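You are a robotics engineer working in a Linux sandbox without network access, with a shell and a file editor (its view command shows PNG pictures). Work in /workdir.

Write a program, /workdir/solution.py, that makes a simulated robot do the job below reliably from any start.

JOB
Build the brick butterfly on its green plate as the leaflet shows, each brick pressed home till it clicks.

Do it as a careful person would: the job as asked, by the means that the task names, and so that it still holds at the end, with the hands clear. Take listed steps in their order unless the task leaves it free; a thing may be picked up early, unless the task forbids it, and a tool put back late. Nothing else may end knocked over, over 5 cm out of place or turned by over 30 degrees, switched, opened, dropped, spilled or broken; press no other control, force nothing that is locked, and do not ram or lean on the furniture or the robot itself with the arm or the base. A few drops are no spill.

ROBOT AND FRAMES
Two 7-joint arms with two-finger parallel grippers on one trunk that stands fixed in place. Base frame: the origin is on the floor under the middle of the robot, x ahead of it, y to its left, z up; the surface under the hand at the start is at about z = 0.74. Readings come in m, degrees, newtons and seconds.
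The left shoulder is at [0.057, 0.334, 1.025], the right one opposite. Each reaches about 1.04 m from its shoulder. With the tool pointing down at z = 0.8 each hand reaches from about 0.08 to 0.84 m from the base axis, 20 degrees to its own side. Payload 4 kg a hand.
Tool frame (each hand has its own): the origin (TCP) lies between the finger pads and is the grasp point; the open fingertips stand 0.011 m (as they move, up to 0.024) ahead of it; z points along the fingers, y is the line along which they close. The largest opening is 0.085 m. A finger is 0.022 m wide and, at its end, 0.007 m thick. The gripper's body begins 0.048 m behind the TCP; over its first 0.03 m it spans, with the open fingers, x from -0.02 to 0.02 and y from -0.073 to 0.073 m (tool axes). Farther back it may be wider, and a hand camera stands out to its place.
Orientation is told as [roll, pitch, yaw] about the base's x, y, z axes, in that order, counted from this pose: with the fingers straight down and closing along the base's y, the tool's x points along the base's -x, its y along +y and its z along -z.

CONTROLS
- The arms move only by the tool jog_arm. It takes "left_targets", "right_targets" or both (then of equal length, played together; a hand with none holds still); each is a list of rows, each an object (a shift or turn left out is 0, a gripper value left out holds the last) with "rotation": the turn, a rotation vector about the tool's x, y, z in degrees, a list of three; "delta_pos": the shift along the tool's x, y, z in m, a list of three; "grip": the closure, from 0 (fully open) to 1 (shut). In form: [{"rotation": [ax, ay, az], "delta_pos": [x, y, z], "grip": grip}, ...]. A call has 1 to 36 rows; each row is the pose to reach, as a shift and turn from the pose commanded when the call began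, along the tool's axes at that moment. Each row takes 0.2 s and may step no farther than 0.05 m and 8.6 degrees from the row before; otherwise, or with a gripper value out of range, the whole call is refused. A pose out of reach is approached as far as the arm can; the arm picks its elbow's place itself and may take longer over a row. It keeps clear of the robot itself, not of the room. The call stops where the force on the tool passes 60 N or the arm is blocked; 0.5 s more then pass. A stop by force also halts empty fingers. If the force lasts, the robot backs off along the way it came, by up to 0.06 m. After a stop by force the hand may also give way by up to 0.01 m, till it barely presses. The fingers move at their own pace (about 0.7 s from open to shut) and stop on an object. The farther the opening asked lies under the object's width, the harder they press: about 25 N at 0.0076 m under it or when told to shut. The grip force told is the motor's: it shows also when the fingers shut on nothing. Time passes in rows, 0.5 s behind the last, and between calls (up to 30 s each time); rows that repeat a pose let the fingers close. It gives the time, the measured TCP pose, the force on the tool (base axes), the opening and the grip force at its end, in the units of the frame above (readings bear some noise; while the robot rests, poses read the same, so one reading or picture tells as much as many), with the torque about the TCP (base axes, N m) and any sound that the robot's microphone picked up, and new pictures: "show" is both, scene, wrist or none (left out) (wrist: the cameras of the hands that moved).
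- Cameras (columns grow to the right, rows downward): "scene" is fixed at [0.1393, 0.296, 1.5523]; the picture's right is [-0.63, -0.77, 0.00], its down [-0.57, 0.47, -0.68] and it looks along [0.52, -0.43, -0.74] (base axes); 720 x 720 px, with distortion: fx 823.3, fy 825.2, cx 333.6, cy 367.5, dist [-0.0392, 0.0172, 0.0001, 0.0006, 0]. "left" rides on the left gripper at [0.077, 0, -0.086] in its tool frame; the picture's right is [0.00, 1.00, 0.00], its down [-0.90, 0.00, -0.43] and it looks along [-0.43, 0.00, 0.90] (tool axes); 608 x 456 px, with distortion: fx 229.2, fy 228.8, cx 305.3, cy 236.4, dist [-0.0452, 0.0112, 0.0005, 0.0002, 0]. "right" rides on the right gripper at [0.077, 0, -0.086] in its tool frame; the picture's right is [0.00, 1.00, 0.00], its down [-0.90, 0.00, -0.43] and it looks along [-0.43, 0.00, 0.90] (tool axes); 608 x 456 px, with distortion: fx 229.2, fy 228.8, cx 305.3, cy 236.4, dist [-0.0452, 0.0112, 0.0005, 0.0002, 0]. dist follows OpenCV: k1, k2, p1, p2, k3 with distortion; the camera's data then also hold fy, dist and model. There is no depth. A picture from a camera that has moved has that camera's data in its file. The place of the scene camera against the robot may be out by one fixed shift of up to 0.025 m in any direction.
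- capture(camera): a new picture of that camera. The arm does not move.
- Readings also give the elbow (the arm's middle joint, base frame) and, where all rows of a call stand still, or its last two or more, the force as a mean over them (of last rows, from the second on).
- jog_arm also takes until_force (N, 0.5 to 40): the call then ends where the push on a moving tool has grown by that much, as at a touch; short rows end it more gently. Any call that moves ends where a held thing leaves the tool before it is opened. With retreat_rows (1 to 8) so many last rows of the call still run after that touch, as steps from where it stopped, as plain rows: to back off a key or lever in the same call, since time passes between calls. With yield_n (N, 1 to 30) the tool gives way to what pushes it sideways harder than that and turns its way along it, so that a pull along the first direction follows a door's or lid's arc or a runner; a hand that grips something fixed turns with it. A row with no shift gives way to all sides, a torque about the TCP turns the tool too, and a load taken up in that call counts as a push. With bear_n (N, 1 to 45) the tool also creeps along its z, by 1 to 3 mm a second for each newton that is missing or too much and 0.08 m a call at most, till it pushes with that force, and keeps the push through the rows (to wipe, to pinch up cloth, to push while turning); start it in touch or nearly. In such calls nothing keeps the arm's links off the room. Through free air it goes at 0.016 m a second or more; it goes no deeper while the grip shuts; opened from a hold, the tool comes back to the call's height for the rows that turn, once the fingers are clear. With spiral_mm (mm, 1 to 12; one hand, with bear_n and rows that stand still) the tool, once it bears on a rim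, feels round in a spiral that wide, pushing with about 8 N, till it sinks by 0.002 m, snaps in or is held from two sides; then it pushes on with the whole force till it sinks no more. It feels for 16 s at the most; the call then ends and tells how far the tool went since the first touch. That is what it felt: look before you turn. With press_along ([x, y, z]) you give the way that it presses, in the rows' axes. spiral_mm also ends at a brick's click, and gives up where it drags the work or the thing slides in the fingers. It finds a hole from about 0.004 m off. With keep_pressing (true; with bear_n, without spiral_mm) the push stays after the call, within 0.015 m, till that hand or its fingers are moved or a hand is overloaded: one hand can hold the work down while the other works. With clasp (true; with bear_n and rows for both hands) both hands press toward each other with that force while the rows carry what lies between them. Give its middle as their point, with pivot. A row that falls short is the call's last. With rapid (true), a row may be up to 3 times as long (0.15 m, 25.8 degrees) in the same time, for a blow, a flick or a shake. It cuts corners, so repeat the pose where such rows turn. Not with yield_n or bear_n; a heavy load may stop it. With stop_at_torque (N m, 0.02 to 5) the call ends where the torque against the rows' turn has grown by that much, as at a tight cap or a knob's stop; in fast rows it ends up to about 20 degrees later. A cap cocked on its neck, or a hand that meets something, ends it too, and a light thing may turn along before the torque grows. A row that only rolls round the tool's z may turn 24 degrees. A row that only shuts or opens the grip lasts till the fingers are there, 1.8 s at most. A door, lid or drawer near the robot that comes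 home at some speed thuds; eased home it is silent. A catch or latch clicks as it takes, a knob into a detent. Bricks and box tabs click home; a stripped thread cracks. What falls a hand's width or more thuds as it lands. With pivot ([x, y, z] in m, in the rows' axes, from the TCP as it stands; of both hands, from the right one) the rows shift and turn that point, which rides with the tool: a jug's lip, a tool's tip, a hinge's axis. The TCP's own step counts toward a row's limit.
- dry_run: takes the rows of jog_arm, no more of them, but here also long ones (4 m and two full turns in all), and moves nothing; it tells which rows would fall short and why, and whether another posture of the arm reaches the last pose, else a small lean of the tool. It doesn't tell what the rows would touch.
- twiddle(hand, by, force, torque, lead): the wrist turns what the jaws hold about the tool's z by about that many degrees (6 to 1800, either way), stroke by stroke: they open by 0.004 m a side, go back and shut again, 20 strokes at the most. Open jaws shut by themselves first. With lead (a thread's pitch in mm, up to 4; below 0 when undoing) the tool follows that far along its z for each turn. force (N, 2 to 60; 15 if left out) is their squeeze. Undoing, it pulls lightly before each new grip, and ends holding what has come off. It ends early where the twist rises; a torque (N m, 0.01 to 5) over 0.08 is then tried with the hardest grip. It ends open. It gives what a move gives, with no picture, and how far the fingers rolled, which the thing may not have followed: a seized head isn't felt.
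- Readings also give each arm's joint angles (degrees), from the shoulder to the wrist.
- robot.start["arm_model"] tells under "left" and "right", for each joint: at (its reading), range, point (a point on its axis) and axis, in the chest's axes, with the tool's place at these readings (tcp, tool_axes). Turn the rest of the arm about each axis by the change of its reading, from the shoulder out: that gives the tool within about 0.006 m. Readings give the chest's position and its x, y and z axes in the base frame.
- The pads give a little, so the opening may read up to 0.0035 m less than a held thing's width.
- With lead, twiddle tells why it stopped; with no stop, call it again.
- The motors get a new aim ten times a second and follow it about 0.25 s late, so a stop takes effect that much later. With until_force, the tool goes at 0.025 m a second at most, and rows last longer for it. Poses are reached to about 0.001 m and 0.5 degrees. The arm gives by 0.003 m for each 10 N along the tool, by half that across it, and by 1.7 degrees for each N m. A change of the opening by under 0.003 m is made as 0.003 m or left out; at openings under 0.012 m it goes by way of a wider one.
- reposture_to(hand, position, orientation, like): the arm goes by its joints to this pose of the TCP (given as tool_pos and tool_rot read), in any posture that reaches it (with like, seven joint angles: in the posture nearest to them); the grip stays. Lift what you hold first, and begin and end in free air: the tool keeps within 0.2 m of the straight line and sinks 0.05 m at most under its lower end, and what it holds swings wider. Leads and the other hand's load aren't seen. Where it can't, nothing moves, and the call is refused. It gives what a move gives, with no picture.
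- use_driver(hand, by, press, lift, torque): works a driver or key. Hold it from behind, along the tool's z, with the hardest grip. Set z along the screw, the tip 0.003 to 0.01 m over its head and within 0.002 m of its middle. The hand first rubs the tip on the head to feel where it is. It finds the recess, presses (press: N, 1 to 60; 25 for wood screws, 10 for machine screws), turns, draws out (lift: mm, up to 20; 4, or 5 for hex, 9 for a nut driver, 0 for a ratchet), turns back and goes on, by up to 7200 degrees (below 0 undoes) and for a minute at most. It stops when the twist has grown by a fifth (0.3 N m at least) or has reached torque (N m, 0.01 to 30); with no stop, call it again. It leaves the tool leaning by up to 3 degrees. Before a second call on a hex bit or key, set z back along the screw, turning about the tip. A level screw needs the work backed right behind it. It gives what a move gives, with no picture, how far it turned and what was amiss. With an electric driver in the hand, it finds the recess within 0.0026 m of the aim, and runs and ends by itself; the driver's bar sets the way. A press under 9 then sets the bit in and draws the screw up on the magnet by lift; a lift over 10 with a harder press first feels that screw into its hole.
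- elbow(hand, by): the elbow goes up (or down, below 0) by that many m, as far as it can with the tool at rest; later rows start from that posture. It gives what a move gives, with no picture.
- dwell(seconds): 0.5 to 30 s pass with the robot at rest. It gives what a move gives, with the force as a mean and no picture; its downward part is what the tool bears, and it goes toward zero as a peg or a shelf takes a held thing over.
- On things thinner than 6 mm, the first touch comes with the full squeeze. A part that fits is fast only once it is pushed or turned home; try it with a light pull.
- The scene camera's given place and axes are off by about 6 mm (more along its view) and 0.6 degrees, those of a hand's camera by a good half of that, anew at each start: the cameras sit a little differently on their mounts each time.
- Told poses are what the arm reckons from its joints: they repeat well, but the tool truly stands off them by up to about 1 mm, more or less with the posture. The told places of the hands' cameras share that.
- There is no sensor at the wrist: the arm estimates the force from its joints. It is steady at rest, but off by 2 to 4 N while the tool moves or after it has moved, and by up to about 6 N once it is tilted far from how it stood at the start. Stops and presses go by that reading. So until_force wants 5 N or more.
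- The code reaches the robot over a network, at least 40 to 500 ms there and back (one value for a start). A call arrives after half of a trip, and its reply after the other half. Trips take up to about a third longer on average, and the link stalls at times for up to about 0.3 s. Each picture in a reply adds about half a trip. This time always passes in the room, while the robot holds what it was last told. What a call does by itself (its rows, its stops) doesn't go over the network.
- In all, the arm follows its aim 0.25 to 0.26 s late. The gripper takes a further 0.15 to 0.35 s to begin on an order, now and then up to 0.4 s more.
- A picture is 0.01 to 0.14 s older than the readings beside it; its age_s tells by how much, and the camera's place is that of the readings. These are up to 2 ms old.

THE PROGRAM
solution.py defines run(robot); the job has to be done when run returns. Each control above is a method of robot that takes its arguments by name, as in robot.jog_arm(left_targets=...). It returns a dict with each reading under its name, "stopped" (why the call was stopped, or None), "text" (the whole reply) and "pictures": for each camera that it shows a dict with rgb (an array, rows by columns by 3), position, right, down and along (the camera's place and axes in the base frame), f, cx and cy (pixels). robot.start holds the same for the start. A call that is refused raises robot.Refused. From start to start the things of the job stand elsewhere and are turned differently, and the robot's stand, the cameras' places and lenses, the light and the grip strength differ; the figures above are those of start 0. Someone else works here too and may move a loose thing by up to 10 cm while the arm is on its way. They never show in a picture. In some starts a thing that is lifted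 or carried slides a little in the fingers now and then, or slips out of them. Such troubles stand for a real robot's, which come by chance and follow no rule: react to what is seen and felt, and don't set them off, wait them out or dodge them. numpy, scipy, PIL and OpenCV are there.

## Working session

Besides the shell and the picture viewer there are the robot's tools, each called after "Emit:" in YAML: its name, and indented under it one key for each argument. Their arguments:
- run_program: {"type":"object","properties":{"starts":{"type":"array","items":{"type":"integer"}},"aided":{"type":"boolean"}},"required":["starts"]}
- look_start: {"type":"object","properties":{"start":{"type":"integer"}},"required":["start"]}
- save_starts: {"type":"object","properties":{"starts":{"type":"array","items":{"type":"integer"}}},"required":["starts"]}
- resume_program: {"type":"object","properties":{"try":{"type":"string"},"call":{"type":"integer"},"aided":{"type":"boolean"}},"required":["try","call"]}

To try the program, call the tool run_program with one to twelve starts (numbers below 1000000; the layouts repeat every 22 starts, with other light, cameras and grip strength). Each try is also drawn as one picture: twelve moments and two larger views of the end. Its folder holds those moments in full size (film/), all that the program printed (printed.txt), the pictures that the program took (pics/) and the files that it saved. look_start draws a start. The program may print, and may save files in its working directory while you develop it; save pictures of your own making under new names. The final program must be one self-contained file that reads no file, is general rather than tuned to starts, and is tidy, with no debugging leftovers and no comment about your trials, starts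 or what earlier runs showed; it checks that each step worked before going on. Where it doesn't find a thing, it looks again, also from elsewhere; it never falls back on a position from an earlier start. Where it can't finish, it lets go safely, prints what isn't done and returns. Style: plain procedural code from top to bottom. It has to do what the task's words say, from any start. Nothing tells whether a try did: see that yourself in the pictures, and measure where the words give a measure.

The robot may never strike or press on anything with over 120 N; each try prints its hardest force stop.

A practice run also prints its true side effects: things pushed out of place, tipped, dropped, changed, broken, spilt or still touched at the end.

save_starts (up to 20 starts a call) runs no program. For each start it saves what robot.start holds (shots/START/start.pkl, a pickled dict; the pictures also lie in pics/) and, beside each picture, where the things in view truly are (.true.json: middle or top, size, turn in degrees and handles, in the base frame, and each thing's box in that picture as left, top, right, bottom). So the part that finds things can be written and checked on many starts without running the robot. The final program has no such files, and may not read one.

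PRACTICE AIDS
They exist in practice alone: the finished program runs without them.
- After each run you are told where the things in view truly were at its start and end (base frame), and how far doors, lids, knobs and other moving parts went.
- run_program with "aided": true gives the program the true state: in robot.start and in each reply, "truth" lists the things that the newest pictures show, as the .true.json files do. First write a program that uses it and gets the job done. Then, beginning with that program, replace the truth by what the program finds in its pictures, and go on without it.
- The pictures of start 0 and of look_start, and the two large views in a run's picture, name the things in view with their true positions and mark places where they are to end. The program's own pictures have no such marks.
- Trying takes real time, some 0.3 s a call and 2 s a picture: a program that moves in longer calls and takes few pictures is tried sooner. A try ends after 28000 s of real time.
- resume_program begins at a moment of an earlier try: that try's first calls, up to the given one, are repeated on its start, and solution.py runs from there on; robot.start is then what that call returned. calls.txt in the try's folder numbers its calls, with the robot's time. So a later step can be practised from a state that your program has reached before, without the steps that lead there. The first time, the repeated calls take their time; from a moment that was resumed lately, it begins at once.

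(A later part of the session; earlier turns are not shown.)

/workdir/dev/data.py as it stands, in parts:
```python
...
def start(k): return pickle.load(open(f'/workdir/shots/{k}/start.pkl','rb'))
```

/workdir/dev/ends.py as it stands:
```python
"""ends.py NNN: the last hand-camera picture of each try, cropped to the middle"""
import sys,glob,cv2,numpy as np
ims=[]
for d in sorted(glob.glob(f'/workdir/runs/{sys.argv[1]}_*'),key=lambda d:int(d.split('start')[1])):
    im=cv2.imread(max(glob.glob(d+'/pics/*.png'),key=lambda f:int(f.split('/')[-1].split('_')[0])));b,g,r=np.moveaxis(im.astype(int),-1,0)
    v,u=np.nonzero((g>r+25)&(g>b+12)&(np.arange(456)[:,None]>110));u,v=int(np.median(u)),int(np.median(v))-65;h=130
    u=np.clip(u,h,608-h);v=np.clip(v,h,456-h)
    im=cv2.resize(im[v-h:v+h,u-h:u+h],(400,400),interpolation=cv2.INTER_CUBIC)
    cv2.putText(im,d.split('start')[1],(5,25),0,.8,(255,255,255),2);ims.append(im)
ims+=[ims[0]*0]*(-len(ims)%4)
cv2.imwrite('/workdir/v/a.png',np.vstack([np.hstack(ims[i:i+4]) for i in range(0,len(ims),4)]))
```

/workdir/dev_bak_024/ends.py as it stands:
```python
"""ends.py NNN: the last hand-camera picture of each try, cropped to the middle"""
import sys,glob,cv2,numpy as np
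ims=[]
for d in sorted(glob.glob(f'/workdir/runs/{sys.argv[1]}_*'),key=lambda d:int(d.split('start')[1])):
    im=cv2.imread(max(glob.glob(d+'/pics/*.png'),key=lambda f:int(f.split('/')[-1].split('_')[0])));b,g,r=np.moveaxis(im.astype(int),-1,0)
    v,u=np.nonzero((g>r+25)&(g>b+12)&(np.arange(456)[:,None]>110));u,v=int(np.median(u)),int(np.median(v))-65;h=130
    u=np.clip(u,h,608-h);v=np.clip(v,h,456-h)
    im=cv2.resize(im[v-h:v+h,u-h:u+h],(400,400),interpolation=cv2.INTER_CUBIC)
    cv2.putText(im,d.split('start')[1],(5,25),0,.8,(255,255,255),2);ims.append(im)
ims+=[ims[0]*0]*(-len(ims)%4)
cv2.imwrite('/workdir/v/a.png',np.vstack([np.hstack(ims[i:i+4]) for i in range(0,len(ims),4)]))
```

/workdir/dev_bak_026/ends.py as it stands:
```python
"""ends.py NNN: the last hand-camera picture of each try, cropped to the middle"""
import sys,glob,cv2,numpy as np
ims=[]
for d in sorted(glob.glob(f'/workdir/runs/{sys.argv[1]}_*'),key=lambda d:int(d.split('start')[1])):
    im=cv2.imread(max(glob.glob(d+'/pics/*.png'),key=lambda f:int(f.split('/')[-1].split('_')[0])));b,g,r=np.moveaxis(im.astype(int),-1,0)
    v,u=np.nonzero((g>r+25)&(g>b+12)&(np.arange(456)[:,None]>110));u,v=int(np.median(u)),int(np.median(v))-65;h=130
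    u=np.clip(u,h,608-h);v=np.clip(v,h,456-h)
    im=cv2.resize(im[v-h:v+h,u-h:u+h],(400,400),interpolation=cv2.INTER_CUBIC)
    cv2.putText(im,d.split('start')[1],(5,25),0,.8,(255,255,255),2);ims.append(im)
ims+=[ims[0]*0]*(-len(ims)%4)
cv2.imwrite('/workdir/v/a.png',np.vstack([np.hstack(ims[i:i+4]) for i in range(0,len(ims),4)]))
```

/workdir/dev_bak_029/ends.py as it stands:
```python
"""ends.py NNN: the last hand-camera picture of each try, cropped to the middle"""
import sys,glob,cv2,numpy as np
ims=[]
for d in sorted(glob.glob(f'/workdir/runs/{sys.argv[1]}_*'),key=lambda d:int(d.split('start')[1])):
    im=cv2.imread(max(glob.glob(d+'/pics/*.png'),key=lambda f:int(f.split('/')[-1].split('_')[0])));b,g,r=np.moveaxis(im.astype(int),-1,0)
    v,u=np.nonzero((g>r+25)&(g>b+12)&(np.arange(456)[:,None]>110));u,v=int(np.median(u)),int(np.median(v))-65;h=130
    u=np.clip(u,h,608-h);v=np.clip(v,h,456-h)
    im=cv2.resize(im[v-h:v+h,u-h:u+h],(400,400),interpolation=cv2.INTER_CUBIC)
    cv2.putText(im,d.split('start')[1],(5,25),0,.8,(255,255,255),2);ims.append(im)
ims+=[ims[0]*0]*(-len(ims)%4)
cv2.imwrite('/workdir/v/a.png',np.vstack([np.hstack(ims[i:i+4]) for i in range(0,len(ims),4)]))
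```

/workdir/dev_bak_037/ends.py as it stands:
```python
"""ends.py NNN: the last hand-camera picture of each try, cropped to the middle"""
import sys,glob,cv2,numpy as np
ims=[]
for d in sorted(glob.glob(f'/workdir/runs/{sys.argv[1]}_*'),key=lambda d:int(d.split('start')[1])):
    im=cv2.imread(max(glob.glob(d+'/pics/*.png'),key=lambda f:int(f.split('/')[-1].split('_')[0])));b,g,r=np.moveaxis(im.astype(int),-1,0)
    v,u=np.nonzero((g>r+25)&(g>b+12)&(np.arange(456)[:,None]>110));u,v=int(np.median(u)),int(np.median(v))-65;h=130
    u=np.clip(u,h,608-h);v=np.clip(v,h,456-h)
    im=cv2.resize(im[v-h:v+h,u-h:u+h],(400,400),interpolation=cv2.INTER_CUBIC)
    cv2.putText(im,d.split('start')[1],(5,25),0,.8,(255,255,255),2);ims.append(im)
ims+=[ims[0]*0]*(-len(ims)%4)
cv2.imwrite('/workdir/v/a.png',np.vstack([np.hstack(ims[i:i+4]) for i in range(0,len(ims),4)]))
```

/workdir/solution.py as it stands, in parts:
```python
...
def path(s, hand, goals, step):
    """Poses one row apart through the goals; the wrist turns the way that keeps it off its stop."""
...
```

Emit:
run_program:
  starts: [174,176,177,178,179,180,181,182,183,185]

```text
start 174: the program ran to its end; ended at 1111 s after 593 calls; force stops 0; side effects: none; picture: runs/044_start174/film.png
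truly, at the start (base frame, m): green base plate middle [0.782, -0.27, 0.745], turned -176.0 degrees; black two-by-three brick middle [0.807, -0.082, 0.752], turned -168.0 degrees; black two-by-three brick middle [0.758, -0.482, 0.752], turned -14.0 degrees; purple two-by-three brick middle [0.688, 0.108, 0.752], turned -14.0 degrees; purple two-by-three brick middle [0.742, 0.239, 0.752], turned -8.0 degrees; orange two-by-two brick middle [0.676, -0.77, 0.752], turned 58.0 degrees; orange two-by-two brick middle [0.633, -0.277, 0.752], turned 99.0 degrees; purple two-by-three brick middle [0.764, -0.572, 0.752], turned -54.0 degrees; purple two-by-three brick middle [0.635, -0.175, 0.752], turned -173.0 degrees; orange two-by-two sloped brick middle [0.559, -0.273, 0.752], turned 42.0 degrees; orange two-by-two sloped brick middle [0.7, -0.022, 0.752], turned -87.0 degrees; pink two-by-two brick middle [0.656, -0.535, 0.752], turned 62.0 degrees; pink two-by-two brick middle [0.591, -0.07, 0.752], turned -18.0 degrees; black two-by-two sloped brick middle [0.653, -0.436, 0.752], turned -115.0 degrees; yellow two-by-two brick middle [0.644, -0.685, 0.752], turned -141.0 degrees; black two-by-two brick middle [0.701, -0.079, 0.752], turned 21.0 degrees
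truly, at the end (base frame, m): green base plate middle [0.69, -0.289, 0.745], turned -175.0 degrees; black two-by-three brick middle [0.666, -0.291, 0.758], turned -175.0 degrees; black two-by-three brick middle [0.714, -0.287, 0.758], turned 5.0 degrees; purple two-by-three brick middle [0.733, -0.229, 0.758], turned -85.0 degrees; purple two-by-three brick middle [0.743, -0.341, 0.758], turned -85.0 degrees; orange two-by-two brick middle [0.661, -0.324, 0.758], turned 5.0 degrees; orange two-by-two brick middle [0.656, -0.26, 0.758], turned -175.0 degrees; purple two-by-three brick middle [0.709, -0.328, 0.758], turned -85.0 degrees; purple two-by-three brick middle [0.703, -0.248, 0.758], turned -85.0 degrees; orange two-by-two sloped brick middle [0.655, -0.26, 0.777], turned 95.0 degrees; orange two-by-two sloped brick middle [0.661, -0.324, 0.777], turned -85.0 degrees; pink two-by-two brick middle [0.726, -0.334, 0.777], turned 95.0 degrees; pink two-by-two brick middle [0.718, -0.239, 0.777], turned 5.0 degrees; black two-by-two sloped brick middle [0.722, -0.287, 0.797], turned -175.0 degrees; yellow two-by-two brick middle [0.69, -0.289, 0.777], turned -85.0 degrees; black two-by-two brick middle [0.722, -0.287, 0.777], turned 5.0 degrees
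The butterfly is built.

start 176: the program ran to its end; ended at 1503 s after 690 calls; force stops 0; side effects: none; picture: runs/044_start176/film.png
truly, at the start (base frame, m): green base plate middle [0.784, -0.202, 0.745], turned -165.0 degrees; black two-by-three brick middle [0.591, -0.06, 0.752], turned 28.0 degrees; black two-by-three brick middle [0.686, -0.644, 0.752], turned 127.0 degrees; purple two-by-three brick middle [0.667, 0.04, 0.752], turned -27.0 degrees; purple two-by-three brick middle [0.802, 0.19, 0.752], turned -77.0 degrees; orange two-by-two brick middle [0.636, -0.415, 0.752], turned 95.0 degrees; orange two-by-two brick middle [0.702, -0.405, 0.752], turned -82.0 degrees; purple two-by-three brick middle [0.654, -0.494, 0.752], turned -5.0 degrees; purple two-by-three brick middle [0.53, 0.137, 0.752], turned 74.0 degrees; orange two-by-two sloped brick middle [0.551, -0.475, 0.752], turned 41.0 degrees; orange two-by-two sloped brick middle [0.781, -0.044, 0.752], turned -37.0 degrees; pink two-by-two brick middle [0.749, -0.346, 0.752], turned 111.0 degrees; pink two-by-two brick middle [0.744, 0.108, 0.752], turned 88.0 degrees; black two-by-two sloped brick middle [0.567, -0.558, 0.752], turned -23.0 degrees; yellow two-by-two brick middle [0.569, -0.34, 0.752], turned 174.0 degrees; black two-by-two brick middle [0.543, -0.256, 0.752], turned -104.0 degrees
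truly, at the end (base frame, m): green base plate middle [0.683, -0.241, 0.745], turned -166.0 degrees; black two-by-three brick middle [0.66, -0.246, 0.758], turned 14.0 degrees; purple two-by-three brick middle [0.717, -0.175, 0.758], turned -76.0 degrees; orange two-by-two brick middle [0.645, -0.217, 0.758], turned 14.0 degrees; orange two-by-two brick middle [0.66, -0.279, 0.758], turned -166.0 degrees; purple two-by-three brick middle [0.689, -0.198, 0.758], turned -76.0 degrees; purple two-by-three brick middle [0.709, -0.275, 0.758], turned -76.0 degrees; orange two-by-two sloped brick middle [0.645, -0.217, 0.777], turned 104.0 degrees; orange two-by-two sloped brick middle [0.66, -0.279, 0.777], turned -76.0 degrees; pink two-by-two brick middle [0.703, -0.186, 0.777], turned -166.0 degrees; pink two-by-two brick middle [0.726, -0.279, 0.777], turned 104.0 degrees; black two-by-two sloped brick middle [0.652, -0.248, 0.777], turned -166.0 degrees; yellow two-by-two brick middle [0.683, -0.241, 0.777], turned -166.0 degrees; black two-by-two brick middle [0.714, -0.233, 0.777], turned -166.0 degrees; white round brick middle [0.736, -0.285, 0.797], turned 88.0 degrees; white round brick middle [0.709, -0.177, 0.797], turned 137.0 degrees
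The butterfly is built.

start 177: the program ran to its end; ended at 1413 s after 765 calls; force stops 0; side effects: none; picture: runs/044_start177/film.png
truly, at the start (base frame, m): green base plate middle [0.711, -0.193, 0.745], turned 87.0 degrees; black two-by-three brick middle [0.718, 0.258, 0.752], turned 165.0 degrees; black two-by-three brick middle [0.524, -0.116, 0.752], turned -127.0 degrees; purple two-by-three brick middle [0.735, -0.002, 0.752], turned -121.0 degrees; purple two-by-three brick middle [0.652, 0.239, 0.752], turned -85.0 degrees; orange two-by-two brick middle [0.534, -0.288, 0.752], turned -23.0 degrees; orange two-by-two brick middle [0.567, -0.533, 0.752], turned -22.0 degrees; purple two-by-three brick middle [0.652, -0.514, 0.752], turned -163.0 degrees; purple two-by-three brick middle [0.815, 0.051, 0.752], turned -71.0 degrees; orange two-by-two sloped brick middle [0.789, -0.321, 0.752], turned -178.0 degrees; orange two-by-two sloped brick middle [0.718, -0.071, 0.752], turned 145.0 degrees; pink two-by-two brick middle [0.705, -0.374, 0.752], turned -30.0 degrees; pink two-by-two brick middle [0.828, 0.125, 0.752], turned 58.0 degrees; black two-by-two sloped brick middle [0.688, -0.584, 0.752], turned -89.0 degrees; yellow two-by-two brick middle [0.625, -0.442, 0.752], turned 87.0 degrees; black two-by-two brick middle [0.54, -0.18, 0.752], turned -173.0 degrees
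truly, at the end (base frame, m): green base plate middle [0.675, -0.211, 0.745], turned 86.0 degrees; black two-by-three brick middle [0.651, -0.209, 0.758], turned 176.0 degrees; black two-by-three brick middle [0.699, -0.213, 0.758], turned 176.0 degrees; purple two-by-three brick middle [0.688, -0.252, 0.758], turned -94.0 degrees; purple two-by-three brick middle [0.727, -0.159, 0.758], turned -94.0 degrees; orange two-by-two brick middle [0.646, -0.177, 0.758], turned 86.0 degrees; orange two-by-two brick middle [0.641, -0.241, 0.758], turned 86.0 degrees; purple two-by-three brick middle [0.694, -0.172, 0.758], turned -94.0 degrees; purple two-by-three brick middle [0.719, -0.271, 0.758], turned -94.0 degrees; orange two-by-two sloped brick middle [0.641, -0.241, 0.777], turned -94.0 degrees; orange two-by-two sloped brick middle [0.646, -0.177, 0.777], turned 86.0 degrees; pink two-by-two brick middle [0.711, -0.166, 0.777], turned -4.0 degrees; pink two-by-two brick middle [0.704, -0.261, 0.777], turned 86.0 degrees; black two-by-two sloped brick middle [0.707, -0.213, 0.797], turned 176.0 degrees; yellow two-by-two brick middle [0.675, -0.211, 0.777], turned 85.0 degrees; black two-by-two brick middle [0.707, -0.214, 0.777], turned 176.0 degrees
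The butterfly is built.

start 178: the program ran to its end; ended at 1217 s after 632 calls; force stops 0; side effects: none; picture: runs/044_start178/film.png
truly, at the start (base frame, m): green base plate middle [0.702, -0.218, 0.745], turned 88.0 degrees; black two-by-three brick middle [0.684, 0.296, 0.752], turned -11.0 degrees; black two-by-three brick middle [0.593, -0.343, 0.752], turned -172.0 degrees; purple two-by-three brick middle [0.631, -0.081, 0.752], turned 115.0 degrees; purple two-by-three brick middle [0.826, 0.133, 0.752], turned 176.0 degrees; orange two-by-two brick middle [0.535, -0.298, 0.752], turned -179.0 degrees; orange two-by-two brick middle [0.699, -0.468, 0.752], turned -57.0 degrees; purple two-by-three brick middle [0.792, -0.466, 0.752], turned -93.0 degrees; purple two-by-three brick middle [0.622, 0.008, 0.752], turned -129.0 degrees; orange two-by-two sloped brick middle [0.57, -0.239, 0.752], turned 129.0 degrees; orange two-by-two sloped brick middle [0.519, 0.288, 0.752], turned 105.0 degrees; pink two-by-two brick middle [0.549, -0.416, 0.752], turned -111.0 degrees; pink two-by-two brick middle [0.55, -0.138, 0.752], turned 113.0 degrees; black two-by-two sloped brick middle [0.609, -0.503, 0.752], turned 175.0 degrees; yellow two-by-two brick middle [0.845, -0.333, 0.752], turned 65.0 degrees; black two-by-two brick middle [0.836, -0.135, 0.752], turned 57.0 degrees
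truly, at the end (base frame, m): green base plate middle [0.673, -0.217, 0.745], turned 89.0 degrees; black two-by-three brick middle [0.649, -0.217, 0.758], turned -1.0 degrees; black two-by-three brick middle [0.697, -0.218, 0.758], turned 179.0 degrees; purple two-by-three brick middle [0.72, -0.274, 0.758], turned -91.0 degrees; purple two-by-three brick middle [0.722, -0.162, 0.758], turned 89.0 degrees; orange two-by-two brick middle [0.642, -0.185, 0.758], turned -91.0 degrees; orange two-by-two brick middle [0.641, -0.249, 0.758], turned 89.0 degrees; purple two-by-three brick middle [0.688, -0.258, 0.758], turned -91.0 degrees; purple two-by-three brick middle [0.69, -0.178, 0.758], turned -91.0 degrees; orange two-by-two sloped brick middle [0.642, -0.185, 0.777], turned 89.0 degrees; orange two-by-two sloped brick middle [0.641, -0.249, 0.777], turned -91.0 degrees; pink two-by-two brick middle [0.706, -0.17, 0.777], turned -91.0 degrees; pink two-by-two brick middle [0.704, -0.266, 0.777], turned 89.0 degrees; black two-by-two sloped brick middle [0.641, -0.217, 0.777], turned 179.0 degrees; yellow two-by-two brick middle [0.673, -0.217, 0.777], turned 89.0 degrees; black two-by-two brick middle [0.705, -0.218, 0.777], turned -1.0 degrees
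The butterfly is built.

start 179: the program ran to its end; ended at 1295 s after 594 calls; force stops 0; side effects: none; picture: runs/044_start179/film.png
truly, at the start (base frame, m): green base plate middle [0.703, -0.27, 0.745], turned -86.0 degrees; black two-by-three brick middle [0.751, 0.077, 0.752], turned -114.0 degrees; black two-by-three brick middle [0.565, -0.22, 0.752], turned 148.0 degrees; purple two-by-three brick middle [0.682, 0.006, 0.752], turned 156.0 degrees; purple two-by-three brick middle [0.658, 0.073, 0.752], turned -103.0 degrees; orange two-by-two brick middle [0.743, -0.613, 0.752], turned 53.0 degrees; orange two-by-two brick middle [0.649, -0.61, 0.752], turned 105.0 degrees; purple two-by-three brick middle [0.568, -0.496, 0.752], turned -155.0 degrees; purple two-by-three brick middle [0.542, -0.03, 0.752], turned -126.0 degrees; orange two-by-two sloped brick middle [0.61, -0.432, 0.752], turned 89.0 degrees; orange two-by-two sloped brick middle [0.712, 0.221, 0.752], turned -134.0 degrees; pink two-by-two brick middle [0.586, -0.594, 0.752], turned -50.0 degrees; pink two-by-two brick middle [0.661, -0.05, 0.752], turned 92.0 degrees; black two-by-two sloped brick middle [0.558, -0.338, 0.752], turned -17.0 degrees; yellow two-by-two brick middle [0.678, -0.545, 0.752], turned 51.0 degrees; black two-by-two brick middle [0.632, 0.175, 0.752], turned -162.0 degrees
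truly, at the end (base frame, m): green base plate middle [0.706, -0.272, 0.745], turned -85.0 degrees; black two-by-three brick middle [0.682, -0.274, 0.758], turned -175.0 degrees; purple two-by-three brick middle [0.749, -0.212, 0.758], turned 95.0 degrees; orange two-by-two brick middle [0.677, -0.306, 0.758], turned 5.0 degrees; orange two-by-two brick middle [0.671, -0.242, 0.758], turned -175.0 degrees; purple two-by-three brick middle [0.718, -0.23, 0.758], turned -85.0 degrees; purple two-by-three brick middle [0.725, -0.31, 0.758], turned 95.0 degrees; orange two-by-two sloped brick middle [0.671, -0.242, 0.777], turned 95.0 degrees; orange two-by-two sloped brick middle [0.677, -0.306, 0.777], turned -85.0 degrees; pink two-by-two brick middle [0.734, -0.221, 0.777], turned 5.0 degrees; pink two-by-two brick middle [0.742, -0.317, 0.777], turned 95.0 degrees; black two-by-two sloped brick middle [0.674, -0.274, 0.777], turned -175.0 degrees; yellow two-by-two brick middle [0.706, -0.272, 0.777], turned 95.0 degrees; black two-by-two brick middle [0.738, -0.269, 0.777], turned -175.0 degrees; white round brick middle [0.75, -0.324, 0.797], turned 179.0 degrees; white round brick middle [0.741, -0.212, 0.797], turned 10.0 degrees
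The butterfly is built.

start 180: the program ran to its end; ended at 1222 s after 589 calls; force stops 0; side effects: none; picture: runs/044_start180/film.png
truly, at the start (base frame, m): green base plate middle [0.747, -0.302, 0.745], turned -35.0 degrees; black two-by-three brick middle [0.614, 0.045, 0.752], turned -18.0 degrees; black two-by-three brick middle [0.596, -0.257, 0.752], turned -3.0 degrees; purple two-by-three brick middle [0.58, 0.127, 0.752], turned 63.0 degrees; purple two-by-three brick middle [0.801, 0.119, 0.752], turned -117.0 degrees; orange two-by-two brick middle [0.716, -0.506, 0.752], turned 157.0 degrees; orange two-by-two brick middle [0.558, -0.31, 0.752], turned -9.0 degrees; purple two-by-three brick middle [0.571, -0.467, 0.752], turned -54.0 degrees; purple two-by-three brick middle [0.801, -0.118, 0.752], turned -128.0 degrees; orange two-by-two sloped brick middle [0.561, -0.382, 0.752], turned -121.0 degrees; orange two-by-two sloped brick middle [0.547, -0.186, 0.752], turned -87.0 degrees; pink two-by-two brick middle [0.562, -0.639, 0.752], turned 5.0 degrees; pink two-by-two brick middle [0.585, 0.202, 0.752], turned 109.0 degrees; black two-by-two sloped brick middle [0.637, -0.503, 0.752], turned 12.0 degrees; yellow two-by-two brick middle [0.79, -0.478, 0.752], turned -81.0 degrees; black two-by-two brick middle [0.727, -0.096, 0.752], turned 41.0 degrees
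truly, at the end (base frame, m): green base plate middle [0.671, -0.242, 0.745], turned -35.0 degrees; black two-by-three brick middle [0.651, -0.228, 0.758], turned -35.0 degrees; black two-by-three brick middle [0.691, -0.256, 0.758], turned -35.0 degrees; purple two-by-three brick middle [0.662, -0.284, 0.758], turned 55.0 degrees; purple two-by-three brick middle [0.679, -0.315, 0.758], turned -125.0 degrees; orange two-by-two brick middle [0.627, -0.25, 0.758], turned -125.0 degrees; purple two-by-three brick middle [0.707, -0.218, 0.758], turned 55.0 degrees; purple two-by-three brick middle [0.743, -0.223, 0.758], turned -125.0 degrees; orange two-by-two sloped brick middle [0.663, -0.197, 0.777], turned 55.0 degrees; orange two-by-two sloped brick middle [0.627, -0.25, 0.777], turned -125.0 degrees; pink two-by-two brick middle [0.725, -0.221, 0.777], turned -35.0 degrees; pink two-by-two brick middle [0.67, -0.3, 0.777], turned 55.0 degrees; black two-by-two sloped brick middle [0.645, -0.224, 0.777], turned 145.0 degrees; yellow two-by-two brick middle [0.671, -0.242, 0.777], turned -125.0 degrees; black two-by-two brick middle [0.698, -0.26, 0.777], turned -35.0 degrees; white round brick middle [0.736, -0.219, 0.797], turned 125.0 degrees
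The butterfly is built.

start 181: the program ran to its end; ended at 1511 s after 661 calls; force stops 0; side effects: none; picture: runs/044_start181/film.png
truly, at the start (base frame, m): green base plate middle [0.759, -0.181, 0.745], turned 171.0 degrees; black two-by-three brick middle [0.706, 0.036, 0.752], turned -180.0 degrees; black two-by-three brick middle [0.832, -0.425, 0.752], turned 88.0 degrees; purple two-by-three brick middle [0.671, 0.178, 0.752], turned -79.0 degrees; purple two-by-three brick middle [0.737, 0.277, 0.752], turned -127.0 degrees; orange two-by-two brick middle [0.659, -0.673, 0.752], turned 109.0 degrees; orange two-by-two brick middle [0.788, -0.354, 0.752], turned -133.0 degrees; purple two-by-three brick middle [0.721, -0.583, 0.752], turned 97.0 degrees; purple two-by-three brick middle [0.561, 0.049, 0.752], turned 54.0 degrees; orange two-by-two sloped brick middle [0.64, -0.486, 0.752], turned -171.0 degrees; orange two-by-two sloped brick middle [0.686, -0.034, 0.752], turned 58.0 degrees; pink two-by-two brick middle [0.603, -0.327, 0.752], turned 90.0 degrees; pink two-by-two brick middle [0.609, 0.144, 0.752], turned -81.0 degrees; black two-by-two sloped brick middle [0.554, -0.227, 0.752], turned -177.0 degrees; yellow two-by-two brick middle [0.58, -0.165, 0.752], turned 113.0 degrees; black two-by-two brick middle [0.807, 0.079, 0.752], turned 35.0 degrees
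truly, at the end (base frame, m): green base plate middle [0.671, -0.22, 0.745], turned 173.0 degrees; black two-by-three brick middle [0.648, -0.217, 0.758], turned 173.0 degrees; orange two-by-two brick middle [0.644, -0.184, 0.758], turned 173.0 degrees; orange two-by-two brick middle [0.636, -0.248, 0.758], turned -97.0 degrees; orange two-by-two sloped brick middle [0.636, -0.248, 0.777], turned -97.0 degrees; black two-by-two sloped brick middle [0.64, -0.216, 0.777], turned 173.0 degrees; black two-by-two brick middle [0.703, -0.224, 0.777], turned -7.0 degrees; red round brick middle [0.712, -0.218, 0.816], turned -12.0 degrees; red round brick middle [0.71, -0.233, 0.816], turned 145.0 degrees
The butterfly is built.

start 182: the program ran to its end; ended at 1323 s after 670 calls; force stops 0; side effects: none; picture: runs/044_start182/film.png
truly, at the start (base frame, m): green base plate middle [0.787, -0.267, 0.745], turned -23.0 degrees; black two-by-three brick middle [0.701, 0.09, 0.752], turned 136.0 degrees; black two-by-three brick middle [0.612, -0.326, 0.752], turned -81.0 degrees; purple two-by-three brick middle [0.607, 0.116, 0.752], turned -45.0 degrees; purple two-by-three brick middle [0.767, 0.17, 0.752], turned 135.0 degrees; orange two-by-two brick middle [0.597, -0.451, 0.752], turned 22.0 degrees; orange two-by-two brick middle [0.749, -0.422, 0.752], turned 90.0 degrees; purple two-by-three brick middle [0.6, -0.673, 0.752], turned 62.0 degrees; purple two-by-three brick middle [0.637, -0.177, 0.752], turned -60.0 degrees; orange two-by-two sloped brick middle [0.561, -0.125, 0.752], turned 162.0 degrees; orange two-by-two sloped brick middle [0.661, 0.235, 0.752], turned 110.0 degrees; pink two-by-two brick middle [0.788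, -0.575, 0.752], turned -4.0 degrees; pink two-by-two brick middle [0.55, 0.039, 0.752], turned -6.0 degrees; black two-by-two sloped brick middle [0.648, -0.584, 0.752], turned 22.0 degrees; yellow two-by-two brick middle [0.749, -0.489, 0.752], turned 72.0 degrees; black two-by-two brick middle [0.576, 0.232, 0.752], turned 126.0 degrees
truly, at the end (base frame, m): green base plate middle [0.671, -0.268, 0.745], turned -23.0 degrees; black two-by-three brick middle [0.649, -0.258, 0.758], turned 157.0 degrees; black two-by-three brick middle [0.693, -0.277, 0.758], turned -23.0 degrees; purple two-by-three brick middle [0.737, -0.235, 0.758], turned -113.0 degrees; purple two-by-three brick middle [0.693, -0.338, 0.758], turned 67.0 degrees; orange two-by-two brick middle [0.629, -0.285, 0.758], turned 157.0 degrees; purple two-by-three brick middle [0.702, -0.237, 0.758], turned 67.0 degrees; purple two-by-three brick middle [0.67, -0.311, 0.758], turned -113.0 degrees; orange two-by-two sloped brick middle [0.654, -0.226, 0.777], turned 67.0 degrees; orange two-by-two sloped brick middle [0.629, -0.285, 0.777], turned -113.0 degrees; pink two-by-two brick middle [0.682, -0.324, 0.777], turned -23.0 degrees; pink two-by-two brick middle [0.72, -0.236, 0.777], turned -23.0 degrees; black two-by-two sloped brick middle [0.701, -0.28, 0.797], turned 157.0 degrees; yellow two-by-two brick middle [0.671, -0.268, 0.777], turned 67.0 degrees; black two-by-two brick middle [0.701, -0.28, 0.777], turned 67.0 degrees; white round brick middle [0.73, -0.232, 0.797], turned -130.0 degrees
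The butterfly is built.

start 183: the program ran to its end; ended at 1199 s after 655 calls; force stops 0; side effects: none; picture: runs/044_start183/film.png
truly, at the start (base frame, m): green base plate middle [0.761, -0.176, 0.745], turned 86.0 degrees; black two-by-three brick middle [0.62, -0.106, 0.752], turned 159.0 degrees; black two-by-three brick middle [0.804, -0.404, 0.752], turned 100.0 degrees; purple two-by-three brick middle [0.846, 0.111, 0.752], turned -137.0 degrees; purple two-by-three brick middle [0.571, 0.028, 0.752], turned -103.0 degrees; orange two-by-two brick middle [0.658, -0.661, 0.752], turned 160.0 degrees; orange two-by-two brick middle [0.574, -0.601, 0.752], turned 20.0 degrees; purple two-by-three brick middle [0.675, -0.495, 0.752], turned -114.0 degrees; purple two-by-three brick middle [0.663, 0.089, 0.752], turned -31.0 degrees; orange two-by-two sloped brick middle [0.542, -0.231, 0.752], turned -41.0 degrees; orange two-by-two sloped brick middle [0.677, 0.246, 0.752], turned 32.0 degrees; pink two-by-two brick middle [0.611, -0.288, 0.752], turned 141.0 degrees; pink two-by-two brick middle [0.601, -0.223, 0.752], turned 127.0 degrees; black two-by-two sloped brick middle [0.543, -0.294, 0.752], turned -164.0 degrees; yellow two-by-two brick middle [0.605, -0.345, 0.752], turned -84.0 degrees; black two-by-two brick middle [0.574, 0.114, 0.752], turned -134.0 degrees
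truly, at the end (base frame, m): green base plate middle [0.663, -0.173, 0.745], turned 88.0 degrees; black two-by-three brick middle [0.687, -0.174, 0.758], turned 178.0 degrees; black two-by-three brick middle [0.639, -0.173, 0.758], turned 178.0 degrees; purple two-by-three brick middle [0.709, -0.231, 0.758], turned -92.0 degrees; purple two-by-three brick middle [0.68, -0.134, 0.758], turned -92.0 degrees; orange two-by-two brick middle [0.63, -0.204, 0.758], turned -92.0 degrees; orange two-by-two brick middle [0.632, -0.14, 0.758], turned 178.0 degrees; purple two-by-three brick middle [0.678, -0.214, 0.758], turned -92.0 degrees; purple two-by-three brick middle [0.713, -0.119, 0.758], turned -92.0 degrees; orange two-by-two sloped brick middle [0.632, -0.14, 0.777], turned 88.0 degrees; orange two-by-two sloped brick middle [0.63, -0.204, 0.777], turned -92.0 degrees; pink two-by-two brick middle [0.697, -0.126, 0.777], turned 88.0 degrees; pink two-by-two brick middle [0.694, -0.222, 0.777], turned 88.0 degrees; black two-by-two sloped brick middle [0.631, -0.172, 0.777], turned 178.0 degrees; yellow two-by-two brick middle [0.663, -0.173, 0.777], turned -92.0 degrees; black two-by-two brick middle [0.695, -0.174, 0.777], turned 178.0 degrees
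The butterfly is built.

start 185: the program ran to its end; ended at 1475 s after 766 calls; force stops 0; side effects: none; picture: runs/044_start185/film.png
truly, at the start (base frame, m): green base plate middle [0.747, -0.193, 0.745], turned 94.0 degrees; black two-by-three brick middle [0.78, 0.254, 0.752], turned 23.0 degrees; black two-by-three brick middle [0.6, -0.432, 0.752], turned -16.0 degrees; purple two-by-three brick middle [0.56, -0.191, 0.752], turned -179.0 degrees; purple two-by-three brick middle [0.843, 0.146, 0.752], turned 148.0 degrees; orange two-by-two brick middle [0.814, -0.366, 0.752], turned -50.0 degrees; orange two-by-two brick middle [0.73, -0.604, 0.752], turned -114.0 degrees; purple two-by-three brick middle [0.598, -0.5, 0.752], turned 19.0 degrees; purple two-by-three brick middle [0.714, 0.171, 0.752], turned -107.0 degrees; orange two-by-two sloped brick middle [0.584, -0.25, 0.752], turned 65.0 degrees; orange two-by-two sloped brick middle [0.742, 0.088, 0.752], turned 164.0 degrees; pink two-by-two brick middle [0.724, -0.378, 0.752], turned -117.0 degrees; pink two-by-two brick middle [0.587, 0.177, 0.752], turned 172.0 degrees; black two-by-two sloped brick middle [0.698, -0.436, 0.752], turned 170.0 degrees; yellow two-by-two brick middle [0.574, -0.574, 0.752], turned 82.0 degrees; black two-by-two brick middle [0.583, 0.096, 0.752], turned 85.0 degrees
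truly, at the end (base frame, m): green base plate middle [0.689, -0.255, 0.745], turned 94.0 degrees; black two-by-three brick middle [0.665, -0.256, 0.758], turned 4.0 degrees; purple two-by-three brick middle [0.702, -0.214, 0.758], turned -86.0 degrees; orange two-by-two brick middle [0.659, -0.289, 0.758], turned 94.0 degrees; orange two-by-two brick middle [0.655, -0.225, 0.758], turned 4.0 degrees; purple two-by-three brick middle [0.707, -0.294, 0.758], turned -86.0 degrees; purple two-by-three brick middle [0.733, -0.196, 0.758], turned -86.0 degrees; orange two-by-two sloped brick middle [0.655, -0.225, 0.777], turned 94.0 degrees; orange two-by-two sloped brick middle [0.659, -0.289, 0.777], turned -86.0 degrees; pink two-by-two brick middle [0.717, -0.205, 0.777], turned 4.0 degrees; pink two-by-two brick middle [0.724, -0.301, 0.777], turned 94.0 degrees; black two-by-two sloped brick middle [0.657, -0.257, 0.777], turned -177.0 degrees; yellow two-by-two brick middle [0.689, -0.255, 0.777], turned 94.0 degrees; black two-by-two brick middle [0.721, -0.253, 0.777], turned 94.0 degrees; white round brick middle [0.725, -0.196, 0.797], turned 9.0 degrees; white round brick middle [0.732, -0.308, 0.797], turned -99.0 degrees
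The butterfly is built.
```

```bash
cd /workdir/dev && python ends.py 044; cd /workdir
```

```text
(no output)
```

View /workdir/v/a.png

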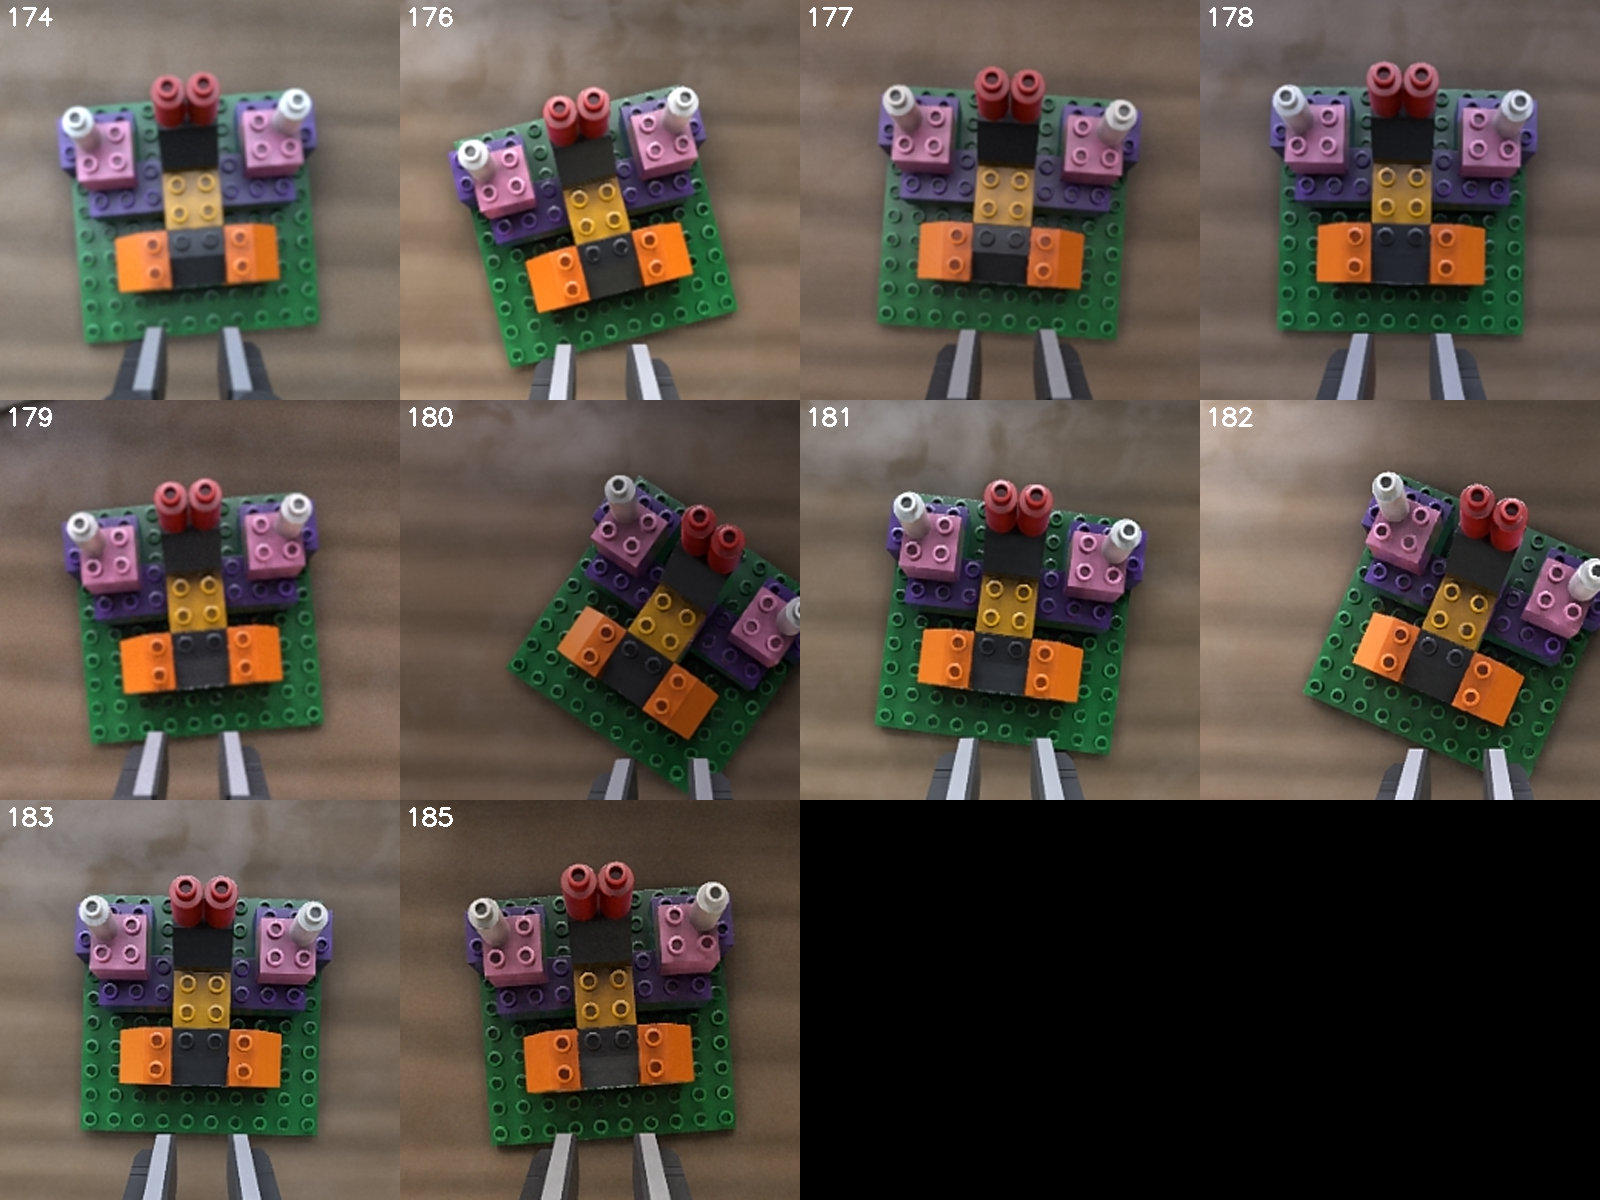

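```bash
cd /workdir
python - <<'E'
import glob,os,re
for d in sorted(glob.glob('runs/04[34]_*'),key=lambda d:int(d.split('start')[1])):
    fs=sorted(glob.glob(d+'/pics/*.png'),key=lambda f:int(os.path.basename(f).split('_')[0]))
    s=''.join(os.path.basename(f).split('_')[1][0] for f in fs)
    runs=[(m.group(0)[0],len(m.group(0)),int(os.path.basename(fs[m.start()]).split('_')[0])) for m in re.finditer(r'l+|r+|s+',s)]
    print(d[-3:],len(fs),' '.join(f'{a}{n}@{i}' for a,n,i in runs if a=='l'))
E
grep -n "^def " solution.py | awk -F'[ (]' '{printf "%s%s ", $1, $2}'; echo; grep -il leant runs/04[34]_*/*.txt
```

```text
165 127 l1@0 l4@7 l2@404 l1@492 l1@636
166 129 l1@0 l4@7 l2@391
167 209 l1@0 l4@7 l4@191 l4@269 l4@351 l2@435 l1@557 l1@690 l4@735
168 151 l1@0 l4@7 l2@90 l1@359 l1@529 l4@629 l1@720
169 144 l1@0 l4@7 l4@152 l2@298 l1@335
170 164 l1@0 l4@7 l4@298 l2@357 l4@456 l1@603 l1@705
171 125 l1@0 l4@7 l2@98 l1@281 l1@390 l1@618
172 173 l1@0 l4@7 l4@120 l2@344 l4@459 l1@689
173 155 l1@0 l4@16 l2@267 l1@318 l1@376 l1@438 l4@610 l1@746
174 123 l1@0 l4@7 l2@318
175 124 l1@0 l4@7 l2@114 l1@274 l1@311 l1@368 l1@581 l1@670
176 162 l1@0 l4@7 l4@90 l2@331 l1@445 l1@617 l5@675 l1@720
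177 173 l1@0 l4@7 l2@102 l1@253 l1@289 l1@437 l4@627 l4@668
178 143 l1@0 l4@7 l2@113 l1@268 l4@314 l1@661
179 121 l1@0 l4@7 l2@90 l1@328 l1@621
180 127 l1@0 l4@7 l2@268
181 148 l1@0 l4@7 l2@287 l1@327 l4@352 l1@572
182 145 l1@0 l4@7 l2@290 l1@361 l4@461 l1@612
183 137 l1@0 l4@7 l2@302 l1@360 l1@574
184 129 l1@0 l4@7 l2@266 l1@461 l1@499 l1@548
185 178 l1@0 l4@7 l2@114 l4@262 l1@334 l1@368 l1@424 l4@625 l1@764 l1@797
186 145 l1@0 l4@7 l6@124 l2@178 l1@371 l1@443
87:defframe 93:defturn 97:defflat 101:defnudge 105:defsix 109:defapply 113:defraised 117:defyaw_of 121:defnearest 125:defhand_pose 132:deffingertip 137:deffinger_solids 148:defproject 160:defsample 167:deflabel_at 172:defoutline 178:deffloor_grid 183:deflabel_pixels 210:defmake_view 231:defcorners 241:defstud_tops 248:defcircle 254:defhull_points 260:deffaces 265:defedges 303:defunobstructed 317:defvisible_edges 331:defacross 338:defcontrast 342:defedge_contrast 347:defedge_score 351:defbest_of 355:defedge_offsets 367:deffit 394:deftool 399:defbearing 404:defradius 408:defheading_of 412:defreachable 416:defpath 432:deflisten 438:defmove 462:defsink 468:deflift 472:defset_fingers 477:defdrawn_in 485:defhand_solids 492:defoff_the_wall 497:defsafe_height 509:defelbow_room 517:defswings_out 522:defroute_to 538:deffollow 552:defunwind 566:deftravel 583:defparking_pose 588:defpark 594:deflook 602:defleaned 610:defpatches 616:deffilled 621:defmap_table 645:deffind_wall 653:defhalved 660:defcolour_patches 672:defmiddle_of 676:deffind_bricks 701:deffootprint 709:defmodel_parts 713:defmodel_height 717:defcovered_by 725:defmisfits 745:deftrack_plate 765:deflevel 769:deffind_plate 793:defoverview 806:defsurvey 831:defstud_contrast 839:defcolour_worth 848:defrough_matches 873:defidentify 903:defas_before 909:defstrike_doubles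 914:defnote_brick 923:definspect 935:defcalibrate 971:defstanding 980:defobstacles 989:defclearance 1000:deflook_around 1013:defunexplained 1022:defdoubts 1027:deflikeliest_spot 1042:defsurface 1054:defclose_up 1074:defagreement 1096:deflying_poses 1118:defmake_out 1137:defstudy 1148:defsearch_plate 1168:defgrip_width 1172:defstrain 1177:defcomfortable 1181:defeasy_heading 1186:defwith_room 1197:defbuilding_pose 1203:defbuilding_grip 1215:defskew 1221:defupright_lean 1226:defmoving_grip 1257:defslipped 1261:defholding 1268:defstrike_off 1272:defgrasp 1290:defpick 1304:deffree_spots 1314:defresting_pose 1330:defnote_loss 1335:defput_down 1360:defready 1365:defexamine 1377:defferry 1389:defshift_aside 1400:deffetch 1420:defresurvey 1428:deffurthest_place 1432:defswept 1437:defin_the_way 1442:defneeded_shift 1454:defslide_plate 1470:defplate_ready 1490:defsee_held 1507:defstandoff 1522:defseat_pose 1530:defchoose_turn 1541:defsee_plate 1550:defsight 1561:defpushing 1567:defpress 1581:deftop_pose 1590:defpress_top 1603:deflet_go 1609:deftake_again 1618:deflift_off 1627:deffinish 1642:defpress_home 1678:defuncovered 1688:defpress_again 1703:deflook_at_model 1709:defset_brick 1731:defadd_brick 1741:defprepare 1758:defwithdraw 1767:defrun 
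```

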